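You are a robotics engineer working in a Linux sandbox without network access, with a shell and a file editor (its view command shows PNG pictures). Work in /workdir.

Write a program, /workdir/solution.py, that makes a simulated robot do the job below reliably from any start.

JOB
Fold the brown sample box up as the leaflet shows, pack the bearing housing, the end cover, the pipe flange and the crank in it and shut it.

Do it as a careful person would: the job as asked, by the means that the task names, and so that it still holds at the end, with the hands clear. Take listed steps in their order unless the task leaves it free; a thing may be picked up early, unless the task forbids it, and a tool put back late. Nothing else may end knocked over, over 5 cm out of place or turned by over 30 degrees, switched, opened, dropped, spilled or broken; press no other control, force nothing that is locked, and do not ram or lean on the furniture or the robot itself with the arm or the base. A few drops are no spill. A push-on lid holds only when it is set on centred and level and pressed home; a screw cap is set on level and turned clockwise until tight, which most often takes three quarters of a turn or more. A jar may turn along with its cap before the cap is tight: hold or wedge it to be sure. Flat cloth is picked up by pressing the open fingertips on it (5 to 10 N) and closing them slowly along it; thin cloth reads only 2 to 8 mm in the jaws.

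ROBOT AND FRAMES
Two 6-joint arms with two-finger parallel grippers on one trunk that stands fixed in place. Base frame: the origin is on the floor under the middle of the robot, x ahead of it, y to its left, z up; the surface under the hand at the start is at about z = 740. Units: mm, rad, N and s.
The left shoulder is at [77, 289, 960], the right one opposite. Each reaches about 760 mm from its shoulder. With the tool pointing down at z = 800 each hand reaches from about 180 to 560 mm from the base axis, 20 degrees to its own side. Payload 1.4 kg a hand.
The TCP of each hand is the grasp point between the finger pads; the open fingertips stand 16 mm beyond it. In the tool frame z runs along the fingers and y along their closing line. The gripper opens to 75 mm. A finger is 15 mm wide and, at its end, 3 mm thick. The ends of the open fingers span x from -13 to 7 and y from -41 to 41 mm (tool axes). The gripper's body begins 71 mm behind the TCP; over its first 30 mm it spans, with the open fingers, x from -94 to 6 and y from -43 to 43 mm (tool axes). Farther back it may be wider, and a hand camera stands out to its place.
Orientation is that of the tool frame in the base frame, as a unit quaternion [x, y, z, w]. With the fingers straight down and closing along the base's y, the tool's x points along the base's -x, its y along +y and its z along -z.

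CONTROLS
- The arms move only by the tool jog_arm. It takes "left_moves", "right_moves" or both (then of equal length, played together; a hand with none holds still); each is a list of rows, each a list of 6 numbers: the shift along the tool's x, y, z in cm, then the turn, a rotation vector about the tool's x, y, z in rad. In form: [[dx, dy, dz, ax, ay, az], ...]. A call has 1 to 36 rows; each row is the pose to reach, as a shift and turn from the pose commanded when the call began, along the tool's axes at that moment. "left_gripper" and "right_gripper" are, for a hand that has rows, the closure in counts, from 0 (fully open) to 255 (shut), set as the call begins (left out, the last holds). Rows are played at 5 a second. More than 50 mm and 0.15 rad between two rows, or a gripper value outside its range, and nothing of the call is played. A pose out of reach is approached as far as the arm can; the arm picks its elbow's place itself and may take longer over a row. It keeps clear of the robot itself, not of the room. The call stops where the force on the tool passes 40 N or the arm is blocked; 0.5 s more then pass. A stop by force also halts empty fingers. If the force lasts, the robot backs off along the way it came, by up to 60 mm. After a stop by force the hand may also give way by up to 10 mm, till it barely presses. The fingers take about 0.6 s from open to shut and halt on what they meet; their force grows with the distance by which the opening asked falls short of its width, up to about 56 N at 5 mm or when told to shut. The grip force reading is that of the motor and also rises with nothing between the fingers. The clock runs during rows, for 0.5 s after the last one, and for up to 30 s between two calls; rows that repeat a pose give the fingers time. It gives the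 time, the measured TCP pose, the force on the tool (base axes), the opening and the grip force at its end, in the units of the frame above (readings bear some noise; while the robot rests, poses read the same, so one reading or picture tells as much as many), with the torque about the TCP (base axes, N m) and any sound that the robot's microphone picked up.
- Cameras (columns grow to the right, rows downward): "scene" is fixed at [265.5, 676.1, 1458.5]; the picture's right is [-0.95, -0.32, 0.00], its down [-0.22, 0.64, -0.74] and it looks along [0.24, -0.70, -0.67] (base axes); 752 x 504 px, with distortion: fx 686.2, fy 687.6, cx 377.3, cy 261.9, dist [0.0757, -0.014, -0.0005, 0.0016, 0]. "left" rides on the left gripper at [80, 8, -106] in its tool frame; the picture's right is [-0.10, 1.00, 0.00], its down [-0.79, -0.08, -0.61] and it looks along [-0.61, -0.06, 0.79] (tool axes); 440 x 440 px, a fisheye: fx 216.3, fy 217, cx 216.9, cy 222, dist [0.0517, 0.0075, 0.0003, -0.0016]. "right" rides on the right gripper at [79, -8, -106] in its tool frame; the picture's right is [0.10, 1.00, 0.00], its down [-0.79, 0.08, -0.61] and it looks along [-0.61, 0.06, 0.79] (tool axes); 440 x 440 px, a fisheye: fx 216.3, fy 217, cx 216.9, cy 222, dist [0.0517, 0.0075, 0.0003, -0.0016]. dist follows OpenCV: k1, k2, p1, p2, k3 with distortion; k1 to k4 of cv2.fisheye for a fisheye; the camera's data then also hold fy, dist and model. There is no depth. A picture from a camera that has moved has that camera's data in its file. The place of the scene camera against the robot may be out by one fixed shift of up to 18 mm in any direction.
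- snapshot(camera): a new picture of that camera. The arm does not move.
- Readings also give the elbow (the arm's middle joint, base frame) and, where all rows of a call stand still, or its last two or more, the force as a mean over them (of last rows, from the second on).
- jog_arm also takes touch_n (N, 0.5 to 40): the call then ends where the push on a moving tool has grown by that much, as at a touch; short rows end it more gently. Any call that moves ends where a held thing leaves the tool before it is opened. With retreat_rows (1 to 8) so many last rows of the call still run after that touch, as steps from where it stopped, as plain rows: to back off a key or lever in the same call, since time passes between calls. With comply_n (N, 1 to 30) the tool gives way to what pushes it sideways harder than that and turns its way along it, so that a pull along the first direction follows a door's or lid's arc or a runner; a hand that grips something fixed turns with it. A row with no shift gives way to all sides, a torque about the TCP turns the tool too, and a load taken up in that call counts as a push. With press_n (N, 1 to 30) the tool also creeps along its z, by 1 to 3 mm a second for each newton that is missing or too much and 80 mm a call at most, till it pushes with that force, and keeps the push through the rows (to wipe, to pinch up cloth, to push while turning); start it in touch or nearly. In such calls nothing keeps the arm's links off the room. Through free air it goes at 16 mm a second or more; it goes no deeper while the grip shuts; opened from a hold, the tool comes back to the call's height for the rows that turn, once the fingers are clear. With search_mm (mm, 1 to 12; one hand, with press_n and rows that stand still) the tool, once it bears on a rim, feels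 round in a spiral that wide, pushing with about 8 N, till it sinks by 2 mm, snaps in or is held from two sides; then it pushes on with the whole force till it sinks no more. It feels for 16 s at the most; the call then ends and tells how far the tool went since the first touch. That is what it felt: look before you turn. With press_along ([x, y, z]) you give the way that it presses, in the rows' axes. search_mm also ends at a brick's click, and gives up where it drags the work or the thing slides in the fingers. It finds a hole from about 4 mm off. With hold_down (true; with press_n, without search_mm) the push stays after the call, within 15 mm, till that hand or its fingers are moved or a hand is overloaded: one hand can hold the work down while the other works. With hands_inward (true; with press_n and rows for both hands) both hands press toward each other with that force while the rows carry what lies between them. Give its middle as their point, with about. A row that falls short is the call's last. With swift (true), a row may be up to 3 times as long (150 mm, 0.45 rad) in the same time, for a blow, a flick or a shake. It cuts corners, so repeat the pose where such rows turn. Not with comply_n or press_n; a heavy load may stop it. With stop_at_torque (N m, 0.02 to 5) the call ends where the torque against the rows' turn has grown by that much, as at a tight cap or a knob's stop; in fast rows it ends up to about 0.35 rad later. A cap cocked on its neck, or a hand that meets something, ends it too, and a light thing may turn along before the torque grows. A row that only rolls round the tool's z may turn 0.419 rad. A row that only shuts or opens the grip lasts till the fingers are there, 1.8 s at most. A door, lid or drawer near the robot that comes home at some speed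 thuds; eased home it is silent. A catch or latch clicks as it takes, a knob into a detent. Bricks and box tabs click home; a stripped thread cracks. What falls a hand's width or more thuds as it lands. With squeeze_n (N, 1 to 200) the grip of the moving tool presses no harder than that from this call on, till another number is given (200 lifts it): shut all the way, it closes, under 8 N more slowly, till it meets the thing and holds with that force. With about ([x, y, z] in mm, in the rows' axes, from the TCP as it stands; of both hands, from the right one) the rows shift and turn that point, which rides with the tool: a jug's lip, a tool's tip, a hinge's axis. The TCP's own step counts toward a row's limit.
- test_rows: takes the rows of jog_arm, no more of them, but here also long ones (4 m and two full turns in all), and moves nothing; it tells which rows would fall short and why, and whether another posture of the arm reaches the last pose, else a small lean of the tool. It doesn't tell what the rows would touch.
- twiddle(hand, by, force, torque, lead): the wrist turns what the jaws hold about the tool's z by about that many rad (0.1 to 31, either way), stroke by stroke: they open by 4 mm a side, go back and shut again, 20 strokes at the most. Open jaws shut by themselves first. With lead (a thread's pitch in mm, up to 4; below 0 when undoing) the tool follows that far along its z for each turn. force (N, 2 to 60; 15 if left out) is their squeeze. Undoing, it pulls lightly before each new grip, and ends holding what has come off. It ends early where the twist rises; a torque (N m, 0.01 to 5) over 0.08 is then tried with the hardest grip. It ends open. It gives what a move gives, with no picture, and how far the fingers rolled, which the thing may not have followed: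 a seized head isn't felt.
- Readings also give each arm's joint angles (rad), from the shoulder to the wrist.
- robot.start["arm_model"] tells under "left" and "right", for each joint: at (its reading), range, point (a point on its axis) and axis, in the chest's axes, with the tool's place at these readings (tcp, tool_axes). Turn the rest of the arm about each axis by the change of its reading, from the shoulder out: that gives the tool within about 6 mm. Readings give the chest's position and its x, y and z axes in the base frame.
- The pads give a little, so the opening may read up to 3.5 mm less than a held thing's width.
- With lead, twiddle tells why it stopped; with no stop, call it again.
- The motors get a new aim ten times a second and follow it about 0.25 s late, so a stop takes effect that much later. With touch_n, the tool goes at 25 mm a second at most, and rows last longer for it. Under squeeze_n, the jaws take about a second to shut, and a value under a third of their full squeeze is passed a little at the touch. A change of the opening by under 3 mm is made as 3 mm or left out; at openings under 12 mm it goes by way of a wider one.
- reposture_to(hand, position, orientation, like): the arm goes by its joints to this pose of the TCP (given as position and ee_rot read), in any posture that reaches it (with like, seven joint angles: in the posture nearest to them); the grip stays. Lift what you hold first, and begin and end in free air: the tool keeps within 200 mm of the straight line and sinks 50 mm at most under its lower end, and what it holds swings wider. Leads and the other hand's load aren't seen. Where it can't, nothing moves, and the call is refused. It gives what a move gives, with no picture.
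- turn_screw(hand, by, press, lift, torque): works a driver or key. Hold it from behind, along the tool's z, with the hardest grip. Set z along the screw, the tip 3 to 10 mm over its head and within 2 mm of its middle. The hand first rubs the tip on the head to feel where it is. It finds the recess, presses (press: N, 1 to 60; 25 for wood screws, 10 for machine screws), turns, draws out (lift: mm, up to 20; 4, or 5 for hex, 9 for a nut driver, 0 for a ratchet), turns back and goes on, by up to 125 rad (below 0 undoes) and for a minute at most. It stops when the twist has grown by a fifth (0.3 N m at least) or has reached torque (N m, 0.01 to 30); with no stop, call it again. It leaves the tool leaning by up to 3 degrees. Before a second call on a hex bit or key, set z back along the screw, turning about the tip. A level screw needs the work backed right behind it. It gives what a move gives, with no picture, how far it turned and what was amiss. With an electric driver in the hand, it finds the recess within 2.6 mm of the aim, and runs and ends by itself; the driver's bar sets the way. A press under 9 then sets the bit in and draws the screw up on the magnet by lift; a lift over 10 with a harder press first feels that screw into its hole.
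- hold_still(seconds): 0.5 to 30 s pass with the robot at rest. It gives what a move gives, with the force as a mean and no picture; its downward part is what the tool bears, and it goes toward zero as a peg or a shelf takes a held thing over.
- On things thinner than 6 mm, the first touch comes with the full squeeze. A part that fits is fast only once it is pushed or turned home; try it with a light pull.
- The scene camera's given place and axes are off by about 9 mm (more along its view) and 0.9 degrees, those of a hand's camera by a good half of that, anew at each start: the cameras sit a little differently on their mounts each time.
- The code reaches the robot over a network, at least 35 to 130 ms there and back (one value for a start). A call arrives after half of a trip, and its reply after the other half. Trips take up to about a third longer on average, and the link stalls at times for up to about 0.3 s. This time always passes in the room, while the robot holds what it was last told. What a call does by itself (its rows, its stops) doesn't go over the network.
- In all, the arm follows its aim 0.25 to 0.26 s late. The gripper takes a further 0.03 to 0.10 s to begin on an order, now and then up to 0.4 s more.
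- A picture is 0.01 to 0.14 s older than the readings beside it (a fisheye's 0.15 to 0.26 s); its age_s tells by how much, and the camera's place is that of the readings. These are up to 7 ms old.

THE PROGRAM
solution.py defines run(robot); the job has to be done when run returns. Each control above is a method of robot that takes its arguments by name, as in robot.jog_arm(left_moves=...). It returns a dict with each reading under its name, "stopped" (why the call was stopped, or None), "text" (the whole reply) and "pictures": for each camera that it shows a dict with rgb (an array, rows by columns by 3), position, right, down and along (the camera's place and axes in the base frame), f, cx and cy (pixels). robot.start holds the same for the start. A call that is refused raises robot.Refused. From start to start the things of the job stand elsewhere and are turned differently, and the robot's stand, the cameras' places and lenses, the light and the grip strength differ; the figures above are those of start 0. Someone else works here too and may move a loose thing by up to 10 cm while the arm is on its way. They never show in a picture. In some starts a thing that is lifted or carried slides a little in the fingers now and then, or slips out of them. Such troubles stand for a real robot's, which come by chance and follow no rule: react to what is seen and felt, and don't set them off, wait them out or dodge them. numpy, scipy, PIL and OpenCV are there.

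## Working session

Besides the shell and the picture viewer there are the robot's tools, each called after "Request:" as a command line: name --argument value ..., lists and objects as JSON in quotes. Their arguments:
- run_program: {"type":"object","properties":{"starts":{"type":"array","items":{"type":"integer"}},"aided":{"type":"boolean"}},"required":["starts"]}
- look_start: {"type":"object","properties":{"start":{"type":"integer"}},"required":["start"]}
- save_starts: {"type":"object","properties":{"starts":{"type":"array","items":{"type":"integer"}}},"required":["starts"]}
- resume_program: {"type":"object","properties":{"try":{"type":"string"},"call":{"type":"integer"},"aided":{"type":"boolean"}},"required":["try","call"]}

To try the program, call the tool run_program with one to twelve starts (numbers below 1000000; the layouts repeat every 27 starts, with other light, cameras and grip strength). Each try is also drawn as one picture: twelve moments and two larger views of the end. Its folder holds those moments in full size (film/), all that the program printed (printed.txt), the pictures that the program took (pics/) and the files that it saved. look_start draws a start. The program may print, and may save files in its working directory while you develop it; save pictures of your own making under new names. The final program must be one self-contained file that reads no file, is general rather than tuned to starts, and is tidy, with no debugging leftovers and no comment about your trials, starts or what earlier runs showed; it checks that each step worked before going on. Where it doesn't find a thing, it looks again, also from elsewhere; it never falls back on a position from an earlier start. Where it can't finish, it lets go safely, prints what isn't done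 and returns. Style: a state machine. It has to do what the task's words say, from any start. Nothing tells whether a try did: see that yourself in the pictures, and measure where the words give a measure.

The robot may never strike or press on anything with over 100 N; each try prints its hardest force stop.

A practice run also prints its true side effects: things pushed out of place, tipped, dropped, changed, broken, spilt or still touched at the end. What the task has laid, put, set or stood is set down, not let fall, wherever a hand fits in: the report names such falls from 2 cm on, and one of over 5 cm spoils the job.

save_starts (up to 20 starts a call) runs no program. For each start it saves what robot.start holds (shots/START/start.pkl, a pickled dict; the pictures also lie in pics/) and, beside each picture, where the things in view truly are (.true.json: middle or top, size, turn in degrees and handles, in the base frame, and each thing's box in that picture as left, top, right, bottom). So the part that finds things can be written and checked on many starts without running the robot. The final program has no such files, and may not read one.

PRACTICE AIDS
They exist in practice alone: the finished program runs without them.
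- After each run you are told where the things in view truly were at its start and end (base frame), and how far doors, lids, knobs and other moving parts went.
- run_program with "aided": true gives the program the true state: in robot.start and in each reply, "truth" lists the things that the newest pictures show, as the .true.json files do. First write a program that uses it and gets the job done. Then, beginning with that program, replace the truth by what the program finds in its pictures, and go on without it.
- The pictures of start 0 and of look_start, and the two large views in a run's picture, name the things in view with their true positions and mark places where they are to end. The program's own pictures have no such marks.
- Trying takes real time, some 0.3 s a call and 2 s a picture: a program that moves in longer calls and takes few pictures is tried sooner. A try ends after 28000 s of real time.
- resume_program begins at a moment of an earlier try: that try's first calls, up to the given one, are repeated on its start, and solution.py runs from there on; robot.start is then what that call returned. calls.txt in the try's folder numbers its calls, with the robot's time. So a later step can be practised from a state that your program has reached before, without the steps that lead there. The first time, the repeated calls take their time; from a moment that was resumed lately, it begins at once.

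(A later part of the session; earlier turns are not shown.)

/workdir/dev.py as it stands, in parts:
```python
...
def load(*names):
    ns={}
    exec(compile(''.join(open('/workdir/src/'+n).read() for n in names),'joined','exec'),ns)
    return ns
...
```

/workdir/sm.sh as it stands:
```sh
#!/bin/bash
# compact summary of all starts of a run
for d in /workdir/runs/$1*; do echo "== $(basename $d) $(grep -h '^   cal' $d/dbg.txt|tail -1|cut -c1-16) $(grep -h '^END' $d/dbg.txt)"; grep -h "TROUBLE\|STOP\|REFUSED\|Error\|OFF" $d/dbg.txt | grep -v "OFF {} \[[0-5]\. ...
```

```bash
cd /workdir; cat src/f_parts.py src/g_eyes.py
```

```text
# ---------------------------------------------------------------- seeing the parts

PLATE, BOSS = 7.5, 22.0                             # heights of a part's plate and of its boss
GRAIN, PATCH = 1.25, 34                             # a likeness's cell, and half its side in cells


def circle(radius, centre=(0, 0), count=20):
    angles = np.linspace(0, 360, count, endpoint=False)
    return np.c_[cosd(angles), sind(angles)] * radius + centre


class Part:
    """A plate with bolt holes and a round boss; period is the turn after which it looks the same."""

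    def __init__(self, name, outline, holes, boss, diameter, bore, period):
        self.name, self.outline, self.holes = name, np.array(outline, float), np.array(holes, float)
        self.boss, self.diameter, self.bore, self.period = vec(boss, 0, 0), diameter, bore, period

    def likeness(self, yaw, slant):
        """Its shading on the plane of its plate, where each mm of height shows shifted by slant."""
        image, r = np.zeros((4 * PATCH + 2, 4 * PATCH + 2), np.float32), rot_z(yaw)[:2, :2]

        def paint(points, heights, shade):
            points = np.vstack([points @ r.T + slant * (z - PLATE) for z in heights])
            cv2.fillConvexPoly(image, cv2.convexHull(np.int32((points / GRAIN + PATCH + 0.25) * 16)), shade, shift=3)

        paint(self.outline, (0, PLATE), -0.45)
        paint(self.outline, (PLATE,), 0.68)
        for hole in self.holes:
            paint(circle(2.2, hole), (PLATE,), -0.1)
        paint(circle(self.diameter / 2, self.boss[:2]), (PLATE, BOSS), 0.35)
        paint(circle(self.diameter / 2, self.boss[:2]), (BOSS,), 1.0)
        if self.bore:
            paint(circle(self.bore / 2, self.boss[:2]), (BOSS,), 0.15)
        return detail(cv2.resize(image, None, fx=0.5, fy=0.5, interpolation=cv2.INTER_AREA), 1.25)


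PARTS = (
    Part("bearing housing", circle(24), circle(20, count=3), 0, 34, 22, 120),
    Part("end cover", symmetric([(20, -22.5), (22.5, -20), (22.5, 20), (20, 22.5)]),
         symmetric([(17, -17), (17, 17)]), 0, 32, 0, 90),
    Part("pipe flange", symmetric([(3, -21.5), (32.5, -4), (32.5, 4), (3, 21.5)]),
         symmetric([(22.5, 0)]), 0, 28, 16, 180),
    Part("crank", [(-31.5, -11), (-27, -15), (31.5, -9), (31.5, 9), (-27, 15), (-31.5, 11)],
         [(23, 0)], -15, 27, 14, 360),
)


def detail(image, blur):
    return cv2.GaussianBlur(image, (0, 0), blur) - cv2.GaussianBlur(image, (0, 0), 8)


def bare_light(view):
    """The picture's brightness, with the card and the gripper painted over in the tone of the table around them."""
    card = cv2.dilate(view.card, np.ones((3, 3))) > 0.5
    bare, table = view.valid * ~card, view.valid * ~ndimage.binary_fill_holes(card)

    def spread(image):
        return cv2.GaussianBlur(image, (0, 0), 12) + 1e-3 * image.mean()

    return np.where(bare > 0, view.light, spread(view.light * table) / spread(table)), bare


def spot_parts(view, most=14):
    """What stands out from the table like a part: (how alike, part, place) for each part at each such spot."""
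    light, bare = bare_light(view)
    flat, eye = view.mapped(light, PLATE), view.camera[:3, 3]
    surround = cv2.medianBlur(np.uint8(np.clip((flat - 3) * 90, 0, 255)), 25) / 90 + 3
    blobs = cv2.GaussianBlur(np.float32(flat - surround), (0, 0), 2.2)
    sought = ((view.mapped(cv2.erode(bare, np.ones((3, 3))), PLATE) > 0.99) & (MAP_X > 160) & (blobs > 0.03)
              & (np.hypot(MAP_X - eye[0], MAP_Y - eye[1]) < 1.5 * (eye[2] - TABLE)))
    peaks = np.argwhere(sought & (blobs == ndimage.maximum_filter(blobs, 11)))
    steps = np.arange(-PATCH - 18, PATCH + 19) * GRAIN
    found = []
    for row, column in sorted(peaks, key=lambda peak: -blobs[tuple(peak)])[:most]:
        spot = vec(MAP_X[row, column], MAP_Y[row, column], TABLE + PLATE)
        grid = spot + np.dstack([*np.meshgrid(steps, steps), np.zeros((len(steps),) * 2)])
        patch = detail(sample(light, view.project(grid)), 0.5)
        slant = (spot - eye)[:2] / (eye[2] - TABLE - BOSS)
        for part in PARTS:
            matches = []
            for yaw in range(0, part.period, 15):
                _, alike, _, cell = cv2.minMaxLoc(cv2.matchTemplate(patch, part.likeness(yaw, slant),
                                                                    cv2.TM_CCOEFF_NORMED))
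                matches.append((alike, yaw, grid[cell[1] + PATCH, cell[0] + PATCH, :2]))
            alike, yaw, centre = max(matches, key=lambda match: match[0])
            found.append((alike, part, pose((*centre, TABLE), rot_z(yaw))))
    return found


def identify(found, least=0.6):
    """The places of the parts, the most alike first: each part once, and no two at one spot."""
    places = {}
    for alike, part, place in sorted(found, key=lambda entry: -entry[0]):
        if alike > least and part not in places and all(gap(place, other)[0] > 35 for other in places.values()):
            places[part] = place
    return places


# ---------------------------------------------------------------- looking

WOBBLE = (1.5, 0.3)                                 # what a calibrated camera may still be off (mm, degrees)
UNCALIBRATED = (15.0, 5.0)
# Where the left hand looks over the table from: its fingertips (x, y, height) and its camera's heading.
OUTLOOKS = ((330, 170, 170, 170), (330, 340, 170, 180), (440, 250, 150, 120), (260, 240, 170, 205), (440, 300, 150, 230))


class Eyes:
    """Takes the hands' cameras to where they see a thing, and tells what they saw."""

    def __init__(self, rig):
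        self.rig = rig
        self.sightings, self.touches, self.latest, self.limit = [], [], [], None

    def snap(self, *hands):
        """A view from each of these hands, once the arms have come to rest."""
        self.rig.call("hold_still", seconds=0.8)
        return [View(self.rig.call("snapshot", camera=hand.name)["pictures"][hand.name], hand) for hand in hands]

    def views(self, stances):
        """Pictures from these poses, or from as near below them as the arms get."""
        targets = {}
        for hand, stance in stances.items():
            q = hand.above(shifted(stance, (0, 0, -50)), apply(stance, TIP)[2] - TABLE)
            if q is None:
                raise Trouble(f"the {hand.name} hand can't look from {stance[:3, 3].round()}")
            targets[hand] = hand.true_pose(q)
        self.rig.travel(targets, grip=dict.fromkeys(targets, 0), squeeze_n=200)
        return self.snap(*targets)

    def outlook(self, index):
        return self.views({hand: hand.stance(*OUTLOOKS[index]) for hand in self.rig.hands.values()})

    def find_blank(self):
        """Roughly where the flat blank lies, before the arms are calibrated."""
        for index in range(len(OUTLOOKS)):
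            views, found = self.outlook(index), []
            for first in (0, 180):
                for view in views:
                    view.settle()
                rough = locate(Box(pose((420, 0, TABLE))), views, range(first, first + 180, 6), 400)
                found.append(align(rough, views, {}, UNCALIBRATED, (20, 14, 9, 6, 4, 3, 3)))
            box, share = max(found, key=lambda entry: entry[1])
            if share > 0.75:
                return box
        raise Trouble("the flat blank isn't to be seen")

    def calibrate(self, box):
        """Learns how far the arms' readings are off, by looking at the blank from many poses."""
        rig, sightings = self.rig, []
        side = float(np.clip(box.point(0, 65)[1], -50, 50))
        for hand in rig.hands.values():
            for stance in CALIBRATION_POSES:
                target = shifted(hand.stance(*stance), (0, side, 0))
                if hand.ease([target]) > 0.05:
                    rig.approach(hand, target, clear_of=hand.stance(0, -90, 0))
                    view, = self.snap(hand)
                    seen, share = align(locate(box, [view], range(-12, 13, 4), 150), [view], {}, UNCALIBRATED,
                                        (20, 14, 9, 6, 4, 3, 3))
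                    if share > 0.75:
                        sightings.append((view, inverse(seen.place) @ view.camera))
            if sum(view.hand is hand for view, _ in sightings) < 5:
                raise Trouble(f"the {hand.name} camera got too few clear views of the blank")
        place, misfit = calibrate(sightings, [])
        P('   cal', len(sightings), misfit)
        if misfit > 4:
            raise Trouble("the views of the blank disagree")
        self.sightings, self.limit = sightings, free_depth([view for view, _ in sightings])
        return Box(place)

    def feel(self, box):
        """Learns how far down the fingertips are, by touching the blank with them."""
        rig = self.rig
        spots = [box.point(x, y, CARD) for x in (-70, 0, 70) for y in range(-130, 261, 30)]
        for hand in rig.hands.values():
            spots.sort(key=lambda point: np.hypot(point[0] - 385, point[1] - 80 * hand.sign))
            targets = (touching(spot, pointing_down(160 * hand.sign)) for spot in spots)
            target = next((t for t in targets if hand.ease([t, shifted(t, (0, 0, 40))]) > 0.1), None)
            if target is not None:
                rig.approach(hand, shifted(target, (0, 0, 20)))
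                rig.move({hand: [target, hand.pressing(target, vec(0, 0, -7))]}, step=8, rest=2)
                P('   touch', apply(hand.pose, TIP) - apply(target, TIP), hand.push())
                self.touches.append((hand, hand.q.copy()))
                rig.move({hand: shifted(target, (0, 0, 30))})
        calibrate(self.sightings, self.touches)
        P('   after', [apply(h.true_pose(q), TIP) for h, q in self.touches])

    def look(self, box, hoped, focus):
        """The box as it is now; hoped holds the angles that the last move should have left."""
        for attempt in range(3):
            x, y, _ = box.point(0, focus)
            x, y = np.clip(x, 310, 400) - 30 * attempt, np.clip(y, -130, 130)
            views = self.views({hand: hand.stance(x, hand.sign * y + 175 + 25 * attempt, 170, 172 - 20 * attempt)
                                for hand in self.rig.hands.values()})
            for wide in (False, True):
                seen, share = measure(box, hoped, views, wide)
                if share > 0.55:
                    self.latest = views
                    return seen
        raise Trouble("the box isn't to be made out")

    def saw_metal(self, point):
        """Whether the last look at the box showed something other than card around a point in it."""
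        ring = point + np.insert(circle(9), 2, 0, axis=1)
        P('    metal', [round(float(sample(v.valid * (1 - v.card), v.project(ring)).mean()), 2) for v in self.latest])
        return any(sample(view.valid * (1 - view.card), view.project(ring)).mean() > 0.6 for view in self.latest)

    def find_parts(self, wanted):
        """Looks over the table, from more and more places, till it has seen these parts."""
        found = []
        for index in range(len(OUTLOOKS)):
            for view in self.outlook(index):
                found += spot_parts(view)
            places = {part: place for part, place in identify(found, 0.65).items() if part in wanted}
            if len(places) == len(wanted):
                break
        return places

    def close_look(self, hand, part, place):
        """Where a part is, seen from just above where it was thought to be; None if it isn't near there."""
        outward = unit((place[:3, 3] - hand.chain.shoulder) * (1, 1, 0))
        stances = [touching(place[:3, 3] - back * outward + (0, 0, 90), pointing_down(heading(-outward)) @ rot_y(-lean))
                   for back, lean in ((-25, 0), (10, 12), (30, 18), (60, 30), (100, 35), (150, 35))]
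        stances += [touching(place[:3, 3] + (beyond, 0, 90), pointing_down(facing * hand.sign))
                    for beyond in (0, 40, 80, 120) for facing in (180, 135, 225, 100, 260)]
        stance = next((s for s in stances if hand.ease([s]) > 0.08 and clear_of_leaflet(s, self.limit)), None)
        if stance is None:
            raise Trouble(f"the {part.name} is out of reach")
        self.rig.approach(hand, stance, grip={hand: 0}, squeeze_n=200)
        found = spot_parts(*self.snap(hand))
        there = [entry for entry in found if gap(entry[2], place)[0] < 25]
        return (identify(there, 0.45) | identify(found, 0.62)).get(part)
```

```bash
cd /workdir; ls start0/pics; cat sm.sh; python3 -m pyflakes --version; python3 -m pycodestyle --version; python3 -m flake8 --version
```

```text
##000_left.json
000_left.png
000_right.json
000_right.png
000_scene.json
000_scene.png
#!/bin/bash
# compact summary of all starts of a run
for d in /workdir/runs/$1*; do echo "== $(basename $d) $(grep -h '^   cal' $d/dbg.txt|tail -1|cut -c1-16) $(grep -h '^END' $d/dbg.txt)"; grep -h "TROUBLE\|STOP\|REFUSED\|Error\|OFF" $d/dbg.txt | grep -v "OFF {} \[[0-5]\.. " | cut -c1-${2:-110} | uniq -c | head -${3:-9}; grep -h "true" $d/dbg.txt | tail -1|cut -c1-120; done
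python3.13: No module named pyflakes
python3.13: No module named pycodestyle
python3.13: No module named flake8
```

View /workdir/start0/pics/000_scene.png

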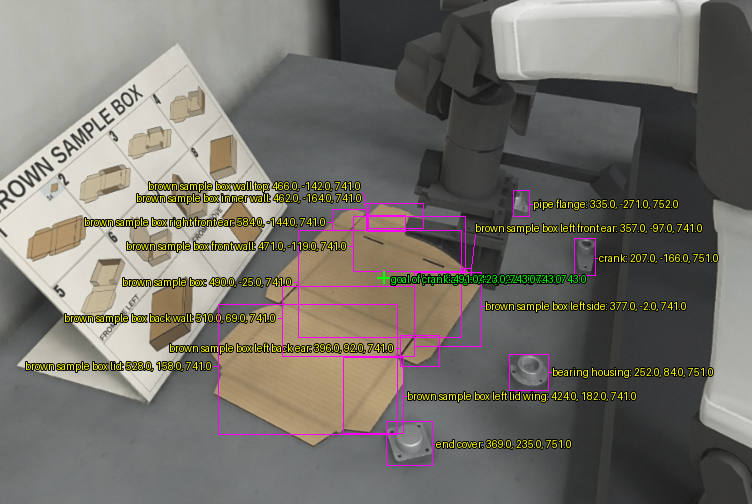

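```bash
cd /workdir; python3 - <<'E'
import json,glob
f=sorted(glob.glob('/workdir/shots/0/pics/*scene*.true.json')+glob.glob('/workdir/shots/*/pics/*scene*.true.json'))[0]
for t in json.load(open(f))[:22] if isinstance(json.load(open(f)),list) else [json.load(open(f))]:
    print(str(t)[:600])
E
```

```text
{'time_s': 0.0, 'things': [{'name': 'brown sample box', 'centre': [490.0, -25.0, 741.0], 'size': [193.0, 153.0, 3.0], 'yaw': -12.0, 'tilt': 0, 'foot_top_z': [740.0, 743.0], 'box': [298, 230, 461, 337]}, {'name': 'bearing housing', 'centre': [252.0, 84.0, 751.0], 'size': [48.0, 48.0, 23.0], 'yaw': -4.0, 'tilt': 0, 'foot_top_z': [740.0, 763.0], 'box': [509, 354, 548, 390]}, {'name': 'brown sample box inside', 'top': [491.0, -23.0, 743.0], 'size': [166.0, 116.0], 'yaw': -12.0}, {'name': 'end cover', 'centre': [369.0, 235.0, 751.0], 'size': [45.0, 45.0, 22.0], 'yaw': -147.0, 'tilt': 0, 'foot_top_z
```

```bash
cd /workdir; python3 - <<'E'
import json,glob
f=sorted(glob.glob('/workdir/shots/0/pics/*scene*.true.json'))[0]
d=json.load(open(f))
for k,v in d.items():
    if k!='things': print(k,str(v)[:800])
for t in d['things']:
    print({k:v for k,v in t.items() if k not in('box',)})
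E
ls runs/077_start100; cat runs/077_start100/printed.txt | head -30; ls v | head -50
```

```text
time_s 0.0
{'name': 'brown sample box', 'centre': [490.0, -25.0, 741.0], 'size': [193.0, 153.0, 3.0], 'yaw': -12.0, 'tilt': 0, 'foot_top_z': [740.0, 743.0]}
{'name': 'bearing housing', 'centre': [252.0, 84.0, 751.0], 'size': [48.0, 48.0, 23.0], 'yaw': -4.0, 'tilt': 0, 'foot_top_z': [740.0, 763.0]}
{'name': 'brown sample box inside', 'top': [491.0, -23.0, 743.0], 'size': [166.0, 116.0], 'yaw': -12.0}
{'name': 'end cover', 'centre': [369.0, 235.0, 751.0], 'size': [45.0, 45.0, 22.0], 'yaw': -147.0, 'tilt': 0, 'foot_top_z': [740.0, 762.0]}
{'name': 'pipe flange', 'centre': [335.0, -271.0, 752.0], 'size': [65.0, 43.0, 24.0], 'yaw': 144.0, 'tilt': 0, 'foot_top_z': [740.0, 764.0]}
{'name': 'crank', 'centre': [207.0, -166.0, 751.0], 'size': [63.0, 30.0, 23.0], 'yaw': 96.0, 'tilt': 0, 'foot_top_z': [740.0, 763.0]}
{'name': 'brown sample box left back ear', 'centre': [396.0, 92.0, 741.0], 'handles': [[407.0, 106.0, 741.0]], 'moves': 'turns', 'axis': [0.98, -0.2, 0.0], 'pivot': [391.0, 70.0, 741.0], 'now': 0.0, 'shut_open': [90.0, 0.0]}
{'name': 'brown sample box left front ear', 'centre': [357.0, -97.0, 741.0], 'handles': [[362.0, -117.0, 741.0]], 'moves': 'turns', 'axis': [-0.98, 0.2, 0.0], 'pivot': [361.0, -73.0, 741.0], 'now': 0.0, 'shut_open': [90.0, 0.0]}
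{'name': 'brown sample box left side', 'centre': [377.0, -2.0, 741.0], 'moves': 'turns', 'axis': [0.2, 0.98, 0.0], 'pivot': [396.0, -6.0, 741.0], 'now': 0.0, 'shut_open': [90.0, 0.0]}
{'name': 'brown sample box left lid wing', 'centre': [424.0, 182.0, 741.0], 'handles': [[418.0, 192.0, 741.0]], 'moves': 'turns', 'axis': [0.2, 0.98, 0.0], 'pivot': [438.0, 177.0, 741.0], 'now': 0.0, 'shut_open': [90.0, 0.0]}
{'name': 'brown sample box inner wall', 'centre': [462.0, -164.0, 741.0], 'handles': [[460.0, -175.0, 741.0]], 'moves': 'turns', 'axis': [-0.98, 0.2, 0.0], 'pivot': [466.0, -145.0, 741.0], 'now': 0.0, 'shut_open': [90.0, 0.0]}
{'name': 'brown sample box wall top', 'centre': [466.0, -142.0, 741.0], 'moves': 'turns', 'axis': [-0.98, 0.2, 0.0], 'pivot': [467.0, -138.0, 741.0], 'now': 0.0, 'shut_open': [90.0, 0.0]}
{'name': 'brown sample box front wall', 'centre': [471.0, -119.0, 741.0], 'moves': 'turns', 'axis': [-0.98, 0.2, 0.0], 'pivot': [475.0, -100.0, 741.0], 'now': -0.0, 'shut_open': [90.0, 0.0]}
{'name': 'brown sample box back wall', 'centre': [510.0, 69.0, 741.0], 'moves': 'turns', 'axis': [0.98, -0.2, 0.0], 'pivot': [506.0, 50.0, 741.0], 'now': -0.0, 'shut_open': [90.0, 0.0]}
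{'name': 'brown sample box lid', 'centre': [528.0, 158.0, 741.0], 'moves': 'turns', 'axis': [0.98, -0.2, 0.0], 'pivot': [514.0, 88.0, 741.0], 'now': 0.0, 'shut_open': [90.0, 0.0]}
{'name': 'brown sample box right front ear', 'centre': [584.0, -144.0, 741.0], 'handles': [[577.0, -161.0, 741.0]], 'moves': 'turns', 'axis': [-0.98, 0.2, 0.0], 'pivot': [590.0, -120.0, 741.0], 'now': 0.0, 'shut_open': [90.0, 0.0]}
calls.txt
dbg.txt
film
film.png
log.pkl
pics
printed.txt
solution.py
states.pkl
views.pkl
a.png
avg.png
b.png
ears.pkl
fit.pkl
m.png
m1.png
m1.txt
m2.png
m2.txt
o.txt
pviews.pkl
```

```bash
cd /workdir; for d in runs/077* runs/078*; do echo -n "$(basename $d): "; grep -B12 ' l trim' $d/dbg.txt | grep 'seen\|true' | tail -2 | grep -o 'FL[0-9]*' | tr '\n' ' '; echo -n " -> "; grep -A8 ' l trim' $d/dbg.txt | grep 'seen\|true' | head -2| grep -o 'FL[0-9]*' | tr '\n' ' '; grep -h '^END' $d/dbg.txt; done; python3 - <<'E'
import pickle
L=pickle.load(open('/workdir/runs/077_start100/log.pkl','rb'))
print(L[-1]['r']['text'][:1500])
E
```

```text
077_start100: FL105 FL102  -> FL102 FL99 END None [1, 5, 2, 5, 7, 6, 3, 9, 2, 6, 3] calls 661 clock 1180.1 real 924
077_start102: FL104 FL102  -> FL101 FL99 END None [1, 4, 5, 5, 7, 6, 4, 10, 2, 6, 3] calls 709 clock 1211.5 real 974
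077_start73: FL104 FL102  -> FL101 FL99 END None [1, 5, 2, 5, 7, 6, 5, 11, 2, 6, 3] calls 704 clock 1197.9 real 957
077_start81: FL105 FL102  -> FL102 FL98 END None [1, 6, 6, 5, 7, 6, 4, 10, 2, 6, 3] calls 733 clock 1274.0 real 1019
077_start83: FL105 FL102  -> FL101 FL99 END None [1, 4, 2, 5, 7, 6, 3, 9, 2, 6, 3] calls 636 clock 1113.8 real 903
077_start86: FL104 FL102  -> FL102 FL99 END None [1, 3, 2, 6, 7, 6, 4, 9, 2, 6, 3] calls 646 clock 1090.9 real 904
077_start87: FL104 FL102  -> FL102 FL99 END None [1, 4, 3, 5, 8, 6, 4, 9, 2, 7, 3] calls 699 clock 1193.3 real 983
077_start91: FL104 FL102  -> FL102 FL99 END None [1, 5, 2, 6, 9, 6, 3, 9, 2, 6, 3] calls 682 clock 1137.7 real 953
077_start93: FL103 FL102  -> FL101 FL99 END None [1, 4, 4, 5, 9, 5, 4, 9, 5, 6, 3] calls 719 clock 1294.9 real 1034
077_start94: FL103 FL102  -> FL101 FL99 END None [1, 5, 2, 5, 7, 6, 3, 9, 2, 6, 3] calls 645 clock 1125.2 real 908
077_start96: FL104 FL102  -> FL101 FL98 END None [1, 5, 2, 6, 8, 7, 4, 9, 2, 6, 3] calls 722 clock 1232.3 real 1006
077_start97: FL104 FL102  -> FL102 FL99 END None [1, 4, 2, 5, 7, 20, 4, 9, 2, 6, 3] calls 951 clock 1632.0 real 1251
078_start109: FL104 FL102  -> FL96 FL94 END None [1, 3, 8, 5, 6, 6, 3, 8, 2, 6, 3] calls 666 clock 1144.8 real 1032
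078_start112: FL104 FL102  -> FL93 FL90 END shut [1, 5, 7, 6, 7, 6, 3, 9, 2, 6, 11] calls 784 clock 1336.1 real 1206
078_start115: FL104 FL102  -> FL92 FL90 END shut [2, 5, 2, 6, 8, 6, 4, 9, 2, 7, 11] calls 823 clock 1417.7 real 1275
078_start116: FL103 FL102  -> FL91 FL90 END shut [1, 4, 3, 6, 7, 6, 3, 9, 5, 7, 11] calls 772 clock 1335.7 real 1213
078_start117: FL104 FL102  -> FL93 FL90 END shut [1, 4, 3, 5, 7, 6, 4, 10, 2, 7, 11] calls 765 clock 1381.4 real 1237
078_start124: FL104 FL102  -> FL96 FL94 END None [1, 4, 2, 5, 7, 6, 4, 9, 2, 6, 3] calls 645 clock 1121.3 real 997
078_start91: FL104 FL102  -> FL96 FL93 END shut [2, 5, 2, 6, 7, 6, 4, 9, 2, 6, 11] calls 801 clock 1357.7 real 1216
078_start97: FL104 FL102  -> FL97 FL95 END None [1, 4, 2, 5, 7, 6, 4, 9, 2, 7, 3] calls 685 clock 1229.2 real 1063
clock: 1180.1
left_position: [295.5, 297.9, 927.3]
left_ee_rot: [-0.032, 0.999, 0.01, -0.021]
left_contact_force: [4.8, -1.8, 2.3]
left_moment: [0.1, 0.04, 0.05]
left_gripper_width: 0.0
left_finger_force: 42.2
left_joint angles: [0.009, 0.093, 0.0, 1.948, 1.145, 1.588, 0.072]
left_elbow: [104.1, 300.0, 1223.1]
right_position: [299.7, -297.9, 925.9]
right_ee_rot: [-0.03, 1.0, -0.005, 0.004]
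right_contact_force: [5.9, 0.9, 2.3]
right_moment: [0.01, 0.06, -0.04]
right_gripper_width: 0.0
right_finger_force: 39.2
right_joint angles: [0.023, 0.059, 0.0, 1.979, 1.093, 1.58, -0.037]
right_elbow: [96.0, -299.0, 1223.9]
left joints allow a turn about the tool's z of: [2.269, -2.094]
right joints allow a turn about the tool's z of: [2.269, -2.094]
chest position: [0.0, 0.1, 959.9]
chest axes: [[1.0, 0.0, 0.0], [0.0, 1.0, 0.0], [0.0, 0.0, 1.0]]
```

```bash
cd /workdir; for d in runs/076* runs/077* runs/078*; do echo -n "$(basename $d): "; grep '^   cal' $d/dbg.txt | awk '{printf "%s/%.1f ", $2,$3}'; echo; done | column -c 200; grep -h "TROUBLE" runs/07[678]*/dbg.txt | cut -c1-90 | sort | uniq -c | sort -rn; grep "STOP" runs/07[678]*/dbg.txt | cut -c1-230
```

```text
      3   TROUBLE survey the views of the blank disagree
      3   TROUBLE pack the bearing housing isn't in the fingers
      2   TROUBLE ears stopped in row 1 (left hand): the force on the tool passed its limit at 40 
      2   TROUBLE clear the end cover isn't in the fingers
      2   TROUBLE clear stopped in row 3 (right hand): the held thing left the tool; the commanded
      1   TROUBLE sides stopped in row 6 (left hand): the force on the tool passed its limit at 40
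      1   TROUBLE sides stopped in row 2 (left hand): the force on the tool passed its limit at 40
      1   TROUBLE shut the left hand can't reach [454.  42. 871.]
      1   TROUBLE shut the left hand can't reach [452.  44. 871.]
      1   TROUBLE pack the pipe flange isn't in the fingers
      1   TROUBLE pack the end cover isn't in the fingers
      1   TROUBLE pack stopped in row 4 (left hand): the held thing left the tool; the commanded p
      1   TROUBLE pack stopped in row 3 (right hand): the held thing left the tool; the commanded 
      1   TROUBLE pack stopped in row 3 (left hand): the held thing left the tool; the commanded p
      1   TROUBLE flap stopped in row 6 (left hand): the force on the tool passed its limit at 40 
      1   TROUBLE ears stopped in row 5 (left hand): the force on the tool passed its limit at 40 
      1   TROUBLE ears stopped in row 4 (left hand): the force on the tool passed its limit at 40 
      1   TROUBLE ears stopped in row 2 (left hand): the force on the tool passed its limit at 40 
      1   TROUBLE ears stopped in row 17 (left hand): the force on the tool passed its limit at 40
      1   TROUBLE clear stopped in row 8 (left hand): the held thing left the tool; the commanded 
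      1   TROUBLE clear stopped in row 13 (right hand): the held thing left the tool; the commande
      1   TROUBLE clear stopped in row 1 (left hand): the held thing left the tool; the commanded 
      1   TROUBLE back the right hand can't get to [555. -68. 808.]
      1   TROUBLE back the right hand can't get to [554. -68. 808.]
runs/076_start61/dbg.txt:   STOP 153 stopped in row 8 (left hand): the held thing left the tool; the commanded pose is now the measured one
runs/076_start61/dbg.txt:   STOP 753 stopped in row 3 (right hand): the held thing left the tool; the commanded pose is now the measured one
runs/076_start61/dbg.txt:   STOP 754 stopped in row 1 (right hand): the held thing left the tool; the commanded pose is now the measured one
runs/076_start71/dbg.txt:   STOP 370 stopped in row 2 (right hand): the held thing left the tool; the commanded pose is now the measured one
runs/076_start73/dbg.txt:   STOP 88 stopped in row 3 (right hand): the held thing left the tool; the commanded pose is now the measured one
runs/076_start73/dbg.txt:   STOP 105 stopped in row 3 (right hand): the held thing left the tool; the commanded pose is now the measured one
runs/076_start74/dbg.txt:   STOP 621 stopped in row 3 (left hand): the held thing left the tool; the commanded pose is now the measured one
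runs/076_start80/dbg.txt:   STOP 356 stopped in row 2 (right hand): the held thing left the tool; the commanded pose is now the measured one
runs/077_start100/dbg.txt:   STOP 376 stopped in row 3 (right hand): the held thing left the tool; the commanded pose is now the measured one
runs/077_start102/dbg.txt:   STOP 392 stopped in row 2 (right hand): the held thing left the tool; the commanded pose is now the measured one
runs/077_start81/dbg.txt:   STOP 89 stopped in row 1 (left hand): the held thing left the tool; the commanded pose is now the measured one
runs/077_start81/dbg.txt:   STOP 424 stopped in row 2 (right hand): the held thing left the tool; the commanded pose is now the measured one
runs/077_start86/dbg.txt:   STOP 121 stopped in row 6 (left hand): the force on the tool passed its limit at 40 N (the readings are from after the stop); the commanded pose is now the measured one
runs/077_start87/dbg.txt:   STOP 388 stopped in row 2 (right hand): the held thing left the tool; the commanded pose is now the measured one
runs/077_start91/dbg.txt:   STOP 300 stopped in row 17 (left hand): the force on the tool passed its limit at 40 N (the readings are from after the stop); the commanded pose is now the measured one
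runs/077_start91/dbg.txt:   STOP 301 stopped in row 1 (left hand): the force on the tool passed its limit at 40 N (the readings are from after the stop); the commanded pose is now the measured one
runs/077_start91/dbg.txt:   STOP 302 stopped in row 5 (left hand): the force on the tool passed its limit at 40 N (the readings are from after the stop); the commanded pose is now the measured one
runs/077_start91/dbg.txt:   STOP 304 stopped in row 1 (left hand): the force on the tool passed its limit at 40 N (the readings are from after the stop); the commanded pose is now the measured one
runs/077_start91/dbg.txt:   STOP 305 stopped in row 4 (left hand): the force on the tool passed its limit at 40 N (the readings are from after the stop); the commanded pose is now the measured one
runs/077_start91/dbg.txt:   STOP 307 stopped in row 2 (left hand): the force on the tool passed its limit at 40 N (the readings are from after the stop); the commanded pose is now the measured one
runs/077_start96/dbg.txt:   STOP 78 stopped in row 13 (right hand): the held thing left the tool; the commanded pose is now the measured one
runs/077_start96/dbg.txt:   STOP 403 stopped in row 2 (right hand): the held thing left the tool; the commanded pose is now the measured one
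runs/078_start112/dbg.txt:   STOP 193 stopped in row 2 (left hand): the force on the tool passed its limit at 40 N (the readings are from after the stop); the commanded pose is now the measured one
runs/078_start117/dbg.txt:   STOP 389 stopped in row 6 (left hand): the force on the tool passed its limit at 40 N (the readings are from after the stop); the commanded pose is now the measured one
runs/078_start97/dbg.txt:   STOP 372 stopped in row 2 (right hand): the held thing left the tool; the commanded pose is now the measured one
runs/078_start97/dbg.txt:   STOP 612 stopped in row 4 (left hand): the held thing left the tool; the commanded pose is now the measured onebash: column: command not found
```

```bash
cd /workdir; for d in runs/074* runs/076* runs/077* runs/078*; do echo -n "$(basename $d|cut -c1-3,10-): "; grep '^   cal' $d/dbg.txt | awk '{printf "%s/%.1f ", $2,$3}'; echo -n ' | '; done; echo; for r in 076_start61 076_start74 078_start97; do echo == $r; grep -B6 -A14 'TROUBLE pack stopped' runs/$r/dbg.txt | cut -c1-170; done
```

```text
07462:  | 07658: 17/1.9  | 07661: 16/4.4 16/2.4  | 07668: 15/4.0  | 07671: 16/1.7  | 07672: 16/2.2  | 07673: 16/3.6  | 07674: 16/2.2  | 07675: 16/3.4  | 07676: 16/3.0  | 07677: 15/2.0  | 07679: 15/3.0  | 07680: 16/2.0  | 077100: 16/2.2  | 077102: 17/1.9  | 07773: 16/3.6  | 07781: 17/1.7  | 07783: 16/4.0  | 07786: 16/1.6  | 07787: 16/1.9  | 07791: 14/2.7  | 07793: 15/2.4  | 07794: 13/1.6  | 07796: 14/1.8  | 07797: 17/2.5  | 078109: 17/1.9  | 078112: 17/2.4  | 078115: 14/5.1 15/2.9  | 078116: 17/1.9  | 078117: 17/2.7  | 078124: 17/2.6  | 07891: 16/4.1 17/2.5  | 07897: 17/2.6  | 
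== 076_start61
    metal [1.0, 1.0]
    metal [1.0, 1.0]
    metal [1.0, 1.0]
    part pipe flange far [ 597.2 -398.2] close (array([ 601.2, -398.2]), 90) true ([592.0, -404.0, 752.0], 94.0)
   grasp pipe flange 25.0
   STOP 753 stopped in row 3 (right hand): the held thing left the tool; the commanded pose is now the measured one
  TROUBLE pack stopped in row 3 (right hand): the held thing left the tool; the commanded pose is now the measured one
   STOP 754 stopped in row 1 (right hand): the held thing left the tool; the commanded pose is now the measured one
760 t=1293 pack #7
    measure wide=False share 0.89 0.2s
    seen (415,-3,89.7) LS90 RS92 LF90 RF90 LB93 RB95 F89 T80 I99 B35 LW50 RW51 FL103
    true (415,-2,89.9) LS90 RS90 LF90 RF90 LB90 RB94 F89 T81 I98 B34 LW50 RW52 FL102
    metal [1.0, 1.0]
    metal [1.0, 1.0]
    metal [1.0, 1.0]
    part pipe flange far [ 598.2 -395.2] close (array([ 598.5, -395.5]), 105) true ([590.0, -399.0, 752.0], 103.0)
   grasp pipe flange 24.8
779 t=1325 pack #8
    measure wide=False share 0.88 0.2s
    seen (416,-2,89.8) LS89 RS92 LF90 RF90 LB93 RB95 F89 T80 I99 B35 LW50 RW51 FL103
    true (415,-2,89.9) LS90 RS90 LF90 RF90 LB90 RB94 F89 T81 I98 B34 LW50 RW52 FL102
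== 076_start74
    metal [1.0, 1.0]
    metal [1.0, 1.0]
    metal [1.0, 1.0]
    part bearing housing far [410.  441.8] close (array([406. , 446.8]), 75) true ([400.0, 444.0, 751.0], -66.0)
   grasp bearing housing 31.0
   STOP 621 stopped in row 3 (left hand): the held thing left the tool; the commanded pose is now the measured one
  TROUBLE pack stopped in row 3 (left hand): the held thing left the tool; the commanded pose is now the measured one
627 t=1074 pack #6
    measure wide=False share 0.77 0.3s
    seen (412,3,89.8) LS90 RS93 LF90 RF90 LB87 RB96 F89 T80 I99 B35 LW52 RW52 FL104
    true (412,2,89.4) LS92 RS92 LF90 RF90 LB88 RB92 F89 T81 I98 B35 LW52 RW54 FL102
    metal [1.0, 1.0]
    metal [1.0, 1.0]
    metal [1.0, 1.0]
    part bearing housing far [403.2 444.5] close (array([402., 451.]), 90) true ([397.0, 448.0, 751.0], -65.0)
   grasp bearing housing 30.4
646 t=1106 pack #7
    measure wide=False share 0.77 0.3s
    seen (413,3,89.8) LS90 RS92 LF90 RF90 LB87 RB96 F89 T80 I99 B35 LW52 RW52 FL104
    true (412,2,89.4) LS92 RS92 LF90 RF90 LB88 RB92 F89 T81 I98 B35 LW52 RW54 FL102
    metal [1.0, 1.0]
== 078_start97
    OFF {'RB': 7} [0.9 0.2]
    metal [1.0, 1.0]
    metal [1.0, 1.0]
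    part end cover far [480. 390.] close (array([482.5, 388.2]), 45) true ([488.0, 386.0, 751.0], 52.0)
   grasp end cover 30.8
   STOP 612 stopped in row 4 (left hand): the held thing left the tool; the commanded pose is now the measured one
  TROUBLE pack stopped in row 4 (left hand): the held thing left the tool; the commanded pose is now the measured one
618 t=1114 pack #5
    measure wide=False share 0.78 0.3s
    seen (416,-3,89.9) LS89 RS93 LF90 RF90 LB95 RB97 F89 T80 I99 B35 LW58 RW55 FL97
    true (416,-2,90.1) LS90 RS90 LF90 RF90 LB92 RB89 F89 T81 I97 B35 LW56 RW57 FL95
    OFF {'RB': 7} [0.7 0.2]
    metal [1.0, 1.0]
    metal [1.0, 1.0]
    part end cover far [481.5 371.5] close (array([481. , 373.5]), 45) true ([487.0, 373.0, 751.0], 49.0)
   grasp end cover 30.4
637 t=1147 pack #6
    measure wide=False share 0.80 0.3s
    seen (416,-3,89.8) LS90 RS93 LF90 RF90 LB95 RB97 F89 T80 I99 B35 LW58 RW55 FL97
    true (416,-2,90.1) LS90 RS90 LF90 RF90 LB92 RB89 F89 T81 I97 B35 LW56 RW57 FL95
    OFF {'RB': 7} [0.8 0.3]
```

```bash
cd /workdir; grep -B8 -A8 "TROUBLE shut" runs/078_start117/dbg.txt | cut -c1-150 | head -50; grep -B5 -A12 "TROUBLE back" runs/077_start93/dbg.txt | cut -c1-150 | head -50; grep -h "TROUBLE.*can't" runs/07[0-5]*/dbg.txt runs/06*/dbg.txt | cut -c1-100 | sort | uniq -c
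```

```text
   > lower_lid
677 t=1187 shut #2
    measure wide=False share 0.91 2.4s
    seen (418,-3,90.4) LS90 RS93 LF90 RF90 LB94 RB91 F89 T80 I99 B91 L73 LW67 RW85 FL93
    true (420,-4,90.1) LS91 RS90 LF90 RF90 LB90 RB90 F89 T80 I98 B91 L74 LW89 RW87 FL90
    OFF {'LW': -22} [1.7 0.3]
   > press_lid left
      685 l lid pressed [ 46.  -33.9  64.7] F [ -0.7  -0.4 -16.7] w 0.0
  TROUBLE shut the left hand can't reach [452.  44. 871.]
689 t=1208 shut #3
    measure wide=False share 0.91 1.2s
    seen (422,-3,90.3) LS90 RS93 LF90 RF90 LB94 RB91 F89 T80 I99 B91 L75 LW67 RW85 FL93
    true (420,-4,90.1) LS90 RS90 LF90 RF90 LB90 RB90 F89 T81 I98 B90 L77 LW87 RW87 FL90
    OFF {'LW': -20} [2.1 0.2]
   > press_lid left
      697 l lid pressed [ 44.8 -32.6  65.2] F [ -0.1  -1.9 -17. ] w 0.0
  TROUBLE shut the left hand can't reach [454.  42. 871.]
701 t=1230 shut #4
    measure wide=False share 0.89 1.4s
    seen (421,-3,90.6) LS90 RS94 LF90 RF90 LB94 RB91 F89 T80 I99 B91 L76 LW67 RW85 FL93
    true (420,-4,90.1) LS90 RS90 LF90 RF90 LB90 RB90 F89 T81 I98 B90 L77 LW87 RW87 FL90
    OFF {'LW': -20} [1.7 0.4]
   > press_lid left
      709 l lid pressed [ 46.3 -31.6  64.7] F [ -0.1  -1.8 -16.6] w 0.0
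710 t=1252 shut #5
      1   TROUBLE back the left hand can't reach [504.  85. 892.]
      1   TROUBLE back the left hand can't reach [504.  89. 894.]
      1   TROUBLE back the left hand can't reach [506.  82. 894.]
      1   TROUBLE back the left hand can't reach [506.  88. 894.]
      1   TROUBLE back the left hand can't reach [507.  80. 892.]
      1   TROUBLE back the left hand can't reach [507.  82. 894.]
      1   TROUBLE back the left hand can't reach [507.  86. 895.]
      1   TROUBLE back the left hand can't reach [508.  83. 894.]
      1   TROUBLE back the left hand can't reach [514.  84. 894.]
      1   TROUBLE back the right hand can't reach [516. -88. 787.]
      1   TROUBLE ears the left hand can't get to [541.  92. 807.]
      1   TROUBLE ears the left hand can't get to [542.  95. 806.]
      2   TROUBLE ears the left hand can't get to [546.  96. 806.]
      2   TROUBLE ears the left hand can't get to [546.  97. 806.]
      3   TROUBLE ears the left hand can't get to [547.  96. 806.]
      4   TROUBLE ears the left hand can't get to [547.  97. 806.]
      1   TROUBLE ears the left hand can't reach [535.  73. 810.]
      4   TROUBLE lay_out the left hand can't get to [459.  12. 779.]
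      4   TROUBLE lay_out the left hand can't get to [459.  13. 779.]
      1   TROUBLE shut the left hand can't reach [446.  24. 843.]
      1   TROUBLE shut the left hand can't reach [448.  23. 843.]
      1   TROUBLE sides the left hand can't get to [409. 102. 782.]
     16   TROUBLE sides the left hand can't get to [410. 102. 782.]
      3   TROUBLE sides the left hand can't get to [411. 102. 782.]
      1   TROUBLE sides the right hand can't get to [ 399. -109.  782.]
      3   TROUBLE sides the right hand can't get to [ 400. -110.  782.]
      1   TROUBLE sides the right hand can't get to [ 402. -110.  782.]
      1   TROUBLE sides the right hand can't get to [ 403. -115.  782.]
```

```bash
cd /workdir; grep -l "TROUBLE back" runs/07[678]*/dbg.txt; f=$(grep -l "TROUBLE back" runs/07[678]*/dbg.txt | head -1); grep -B12 -A40 "TROUBLE back" $f | cut -c1-150 | head -70;  grep -A14 " back #1" runs/077_start93/dbg.txt | cut -c1-150; grep "TROUBLE.*can't" runs/07[0-5]*/dbg.txt | cut -c1-100 | sort | uniq -c
```

```text
runs/076_start61/dbg.txt
    measure wide=False share 0.82 1.4s
    seen (542,-17,83.9) LS90 RS89 LF90 RF90 LB93 RB95 F89 T80 I99 LW27 RW51 FL103
    true (541,-18,83.9) LS90 RS89 LF90 RF90 LB91 RB94 F89 T80 I98 LW28 RW52 FL102
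   > sweep right left wing
      624 r follow 25/26 extra 0.9 [-88.3 196.8  23.2] F [ 7.2  0.3 -1.5] w 24.5
      625 r peak [102.1] [-87.9 196.   23.6] F [ 7.2  0.3 -1.6] w 24.5
627 t=1076 wings #9
    measure wide=False share 0.81 1.5s
    seen (541,-16,83.7) LS89 RS89 LF90 RF90 LB93 RB95 F89 T80 I99 LW50 RW51 FL103
    true (541,-17,83.8) LS90 RS89 LF90 RF90 LB91 RB94 F89 T80 I98 LW50 RW52 FL102
631 t=1079 back #1
   > raise_lid left right wing
  TROUBLE back the right hand can't get to [555. -68. 808.]
635 t=1085 back #2
    measure wide=False share 0.77 0.4s
    seen (540,-16,83.9) LS89 RS90 LF90 RF90 LB93 RB95 F89 T80 I99 LW50 RW51 FL103
    true (541,-17,83.8) LS90 RS89 LF90 RF90 LB91 RB94 F89 T80 I98 LW50 RW52 FL102
   > raise_lid left right wing
  TROUBLE back the right hand can't get to [554. -68. 808.]
    measure wide=False share 0.77 0.3s
    seen (538,-16,83.8) LS90 RS90 LF90 RF90 LB93 RB95 F89 T80 I99 LW50 RW51 FL103
    true (541,-17,83.8) LS90 RS89 LF90 RF90 LB91 RB94 F89 T80 I98 LW50 RW52 FL102
   carry left 13
653 t=1107 back #3
    measure wide=False share 0.76 0.2s
    seen (530,-16,84.0) LS90 RS91 LF90 RF90 LB93 RB95 F89 T80 I99 LW50 RW51 FL103
    true (531,-18,83.9) LS90 RS90 LF90 RF90 LB91 RB94 F89 T81 I98 LW50 RW52 FL102
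   > raise_lid left right wing
      663 l gripped [ 94.8 223.8  12.9] F [-0.1 -0.  -0.9] w 2.7
      665 l pulled [100.6  69.2 141.9] F [ 0.2 -1.6 -1.4] w 3.6
      666 l lowered [ 96.  173.5 103.3] F [-0.9  0.3 -0.8] w 2.9
669 t=1141 back #4
    measure wide=False share 0.85 0.9s
    seen (532,-17,83.9) LS90 RS91 LF90 RF90 LB93 RB95 F89 T80 I99 B35 LW50 RW51 FL103
    true (531,-18,83.9) LS90 RS90 LF90 RF90 LB90 RB94 F89 T81 I98 B35 LW50 RW52 FL102
673 t=1145 pack #1
   carry left 13
679 t=1158 pack #2
    measure wide=False share 0.91 0.3s
    seen (416,0,89.9) LS90 RS93 LF90 RF90 LB93 RB95 F89 T80 I99 B35 LW50 RW51 FL103
    true (415,-1,90.1) LS90 RS90 LF90 RF90 LB90 RB94 F89 T81 I98 B34 LW50 RW52 FL102
    part crank far [ 385.  -387.5] close (array([ 379.8, -386.2]), 135) true ([376.0, -389.0, 751.0], 130.0)
   grasp crank 25.0
694 t=1185 pack #3
    measure wide=False share 0.90 0.2s
    seen (415,-2,89.8) LS90 RS93 LF90 RF90 LB93 RB95 F89 T80 I99 B35 LW50 RW51 FL103
    true (415,-2,89.9) LS90 RS90 LF90 RF90 LB90 RB94 F89 T81 I98 B34 LW50 RW52 FL102
    metal [1.0, 1.0]
    part bearing housing far [380. 390.] close (array([371.5, 393.2]), 0) true ([377.0, 381.0, 751.0], 95.0)
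   grasp bearing housing 30.6
709 t=1214 pack #4
    measure wide=False share 0.90 0.3s
    seen (415,-1,89.7) LS90 RS93 LF90 RF90 LB93 RB95 F89 T80 I99 B35 LW50 RW51 FL103
    true (415,-2,89.9) LS90 RS90 LF90 RF90 LB90 RB94 F89 T81 I98 B34 LW50 RW52 FL102
    metal [1.0, 1.0]
    metal [1.0, 1.0]
    part end cover far [480. 390.] close (array([484. , 388.2]), 0) true ([484.0, 377.0, 751.0], 172.0)
   grasp end cover 31.5
724 t=1240 pack #5
568 t=1013 back #1
   carry left 13
574 t=1027 back #2
    measure wide=False share 0.63 0.3s
    seen (419,-0,89.6) LS93 RS93 LF90 RF90 LB72 RB97 F89 T80 I99 LW58 RW55 FL101
    true (420,0,89.8) LS92 RS91 LF90 RF90 LB70 RB91 F89 T81 I98 LW58 RW57 FL99
   > tuck_ear left back ear right
      facing -133.5630005995731 -44.00169488256362 [70.  -0.   2.8]
      587 r follow 20/20 extra -0.8 [-74.9  45.7  23.4] F [-0.3 -0.6 -0.5] w 0.0
590 t=1060 back #3
    measure wide=False share 0.64 1.1s
    seen (421,1,89.6) LS88 RS93 LF90 RF90 LB95 RB97 F89 T80 I99 LW58 RW55 FL101
    true (420,0,89.8) LS88 RS91 LF90 RF90 LB94 RB91 F89 T81 I98 LW58 RW57 FL99
   carry left 13
600 t=1082 back #4
      1 runs/072_start51/dbg.txt:  TROUBLE back the right hand can't reach [516. -88. 787.]
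```

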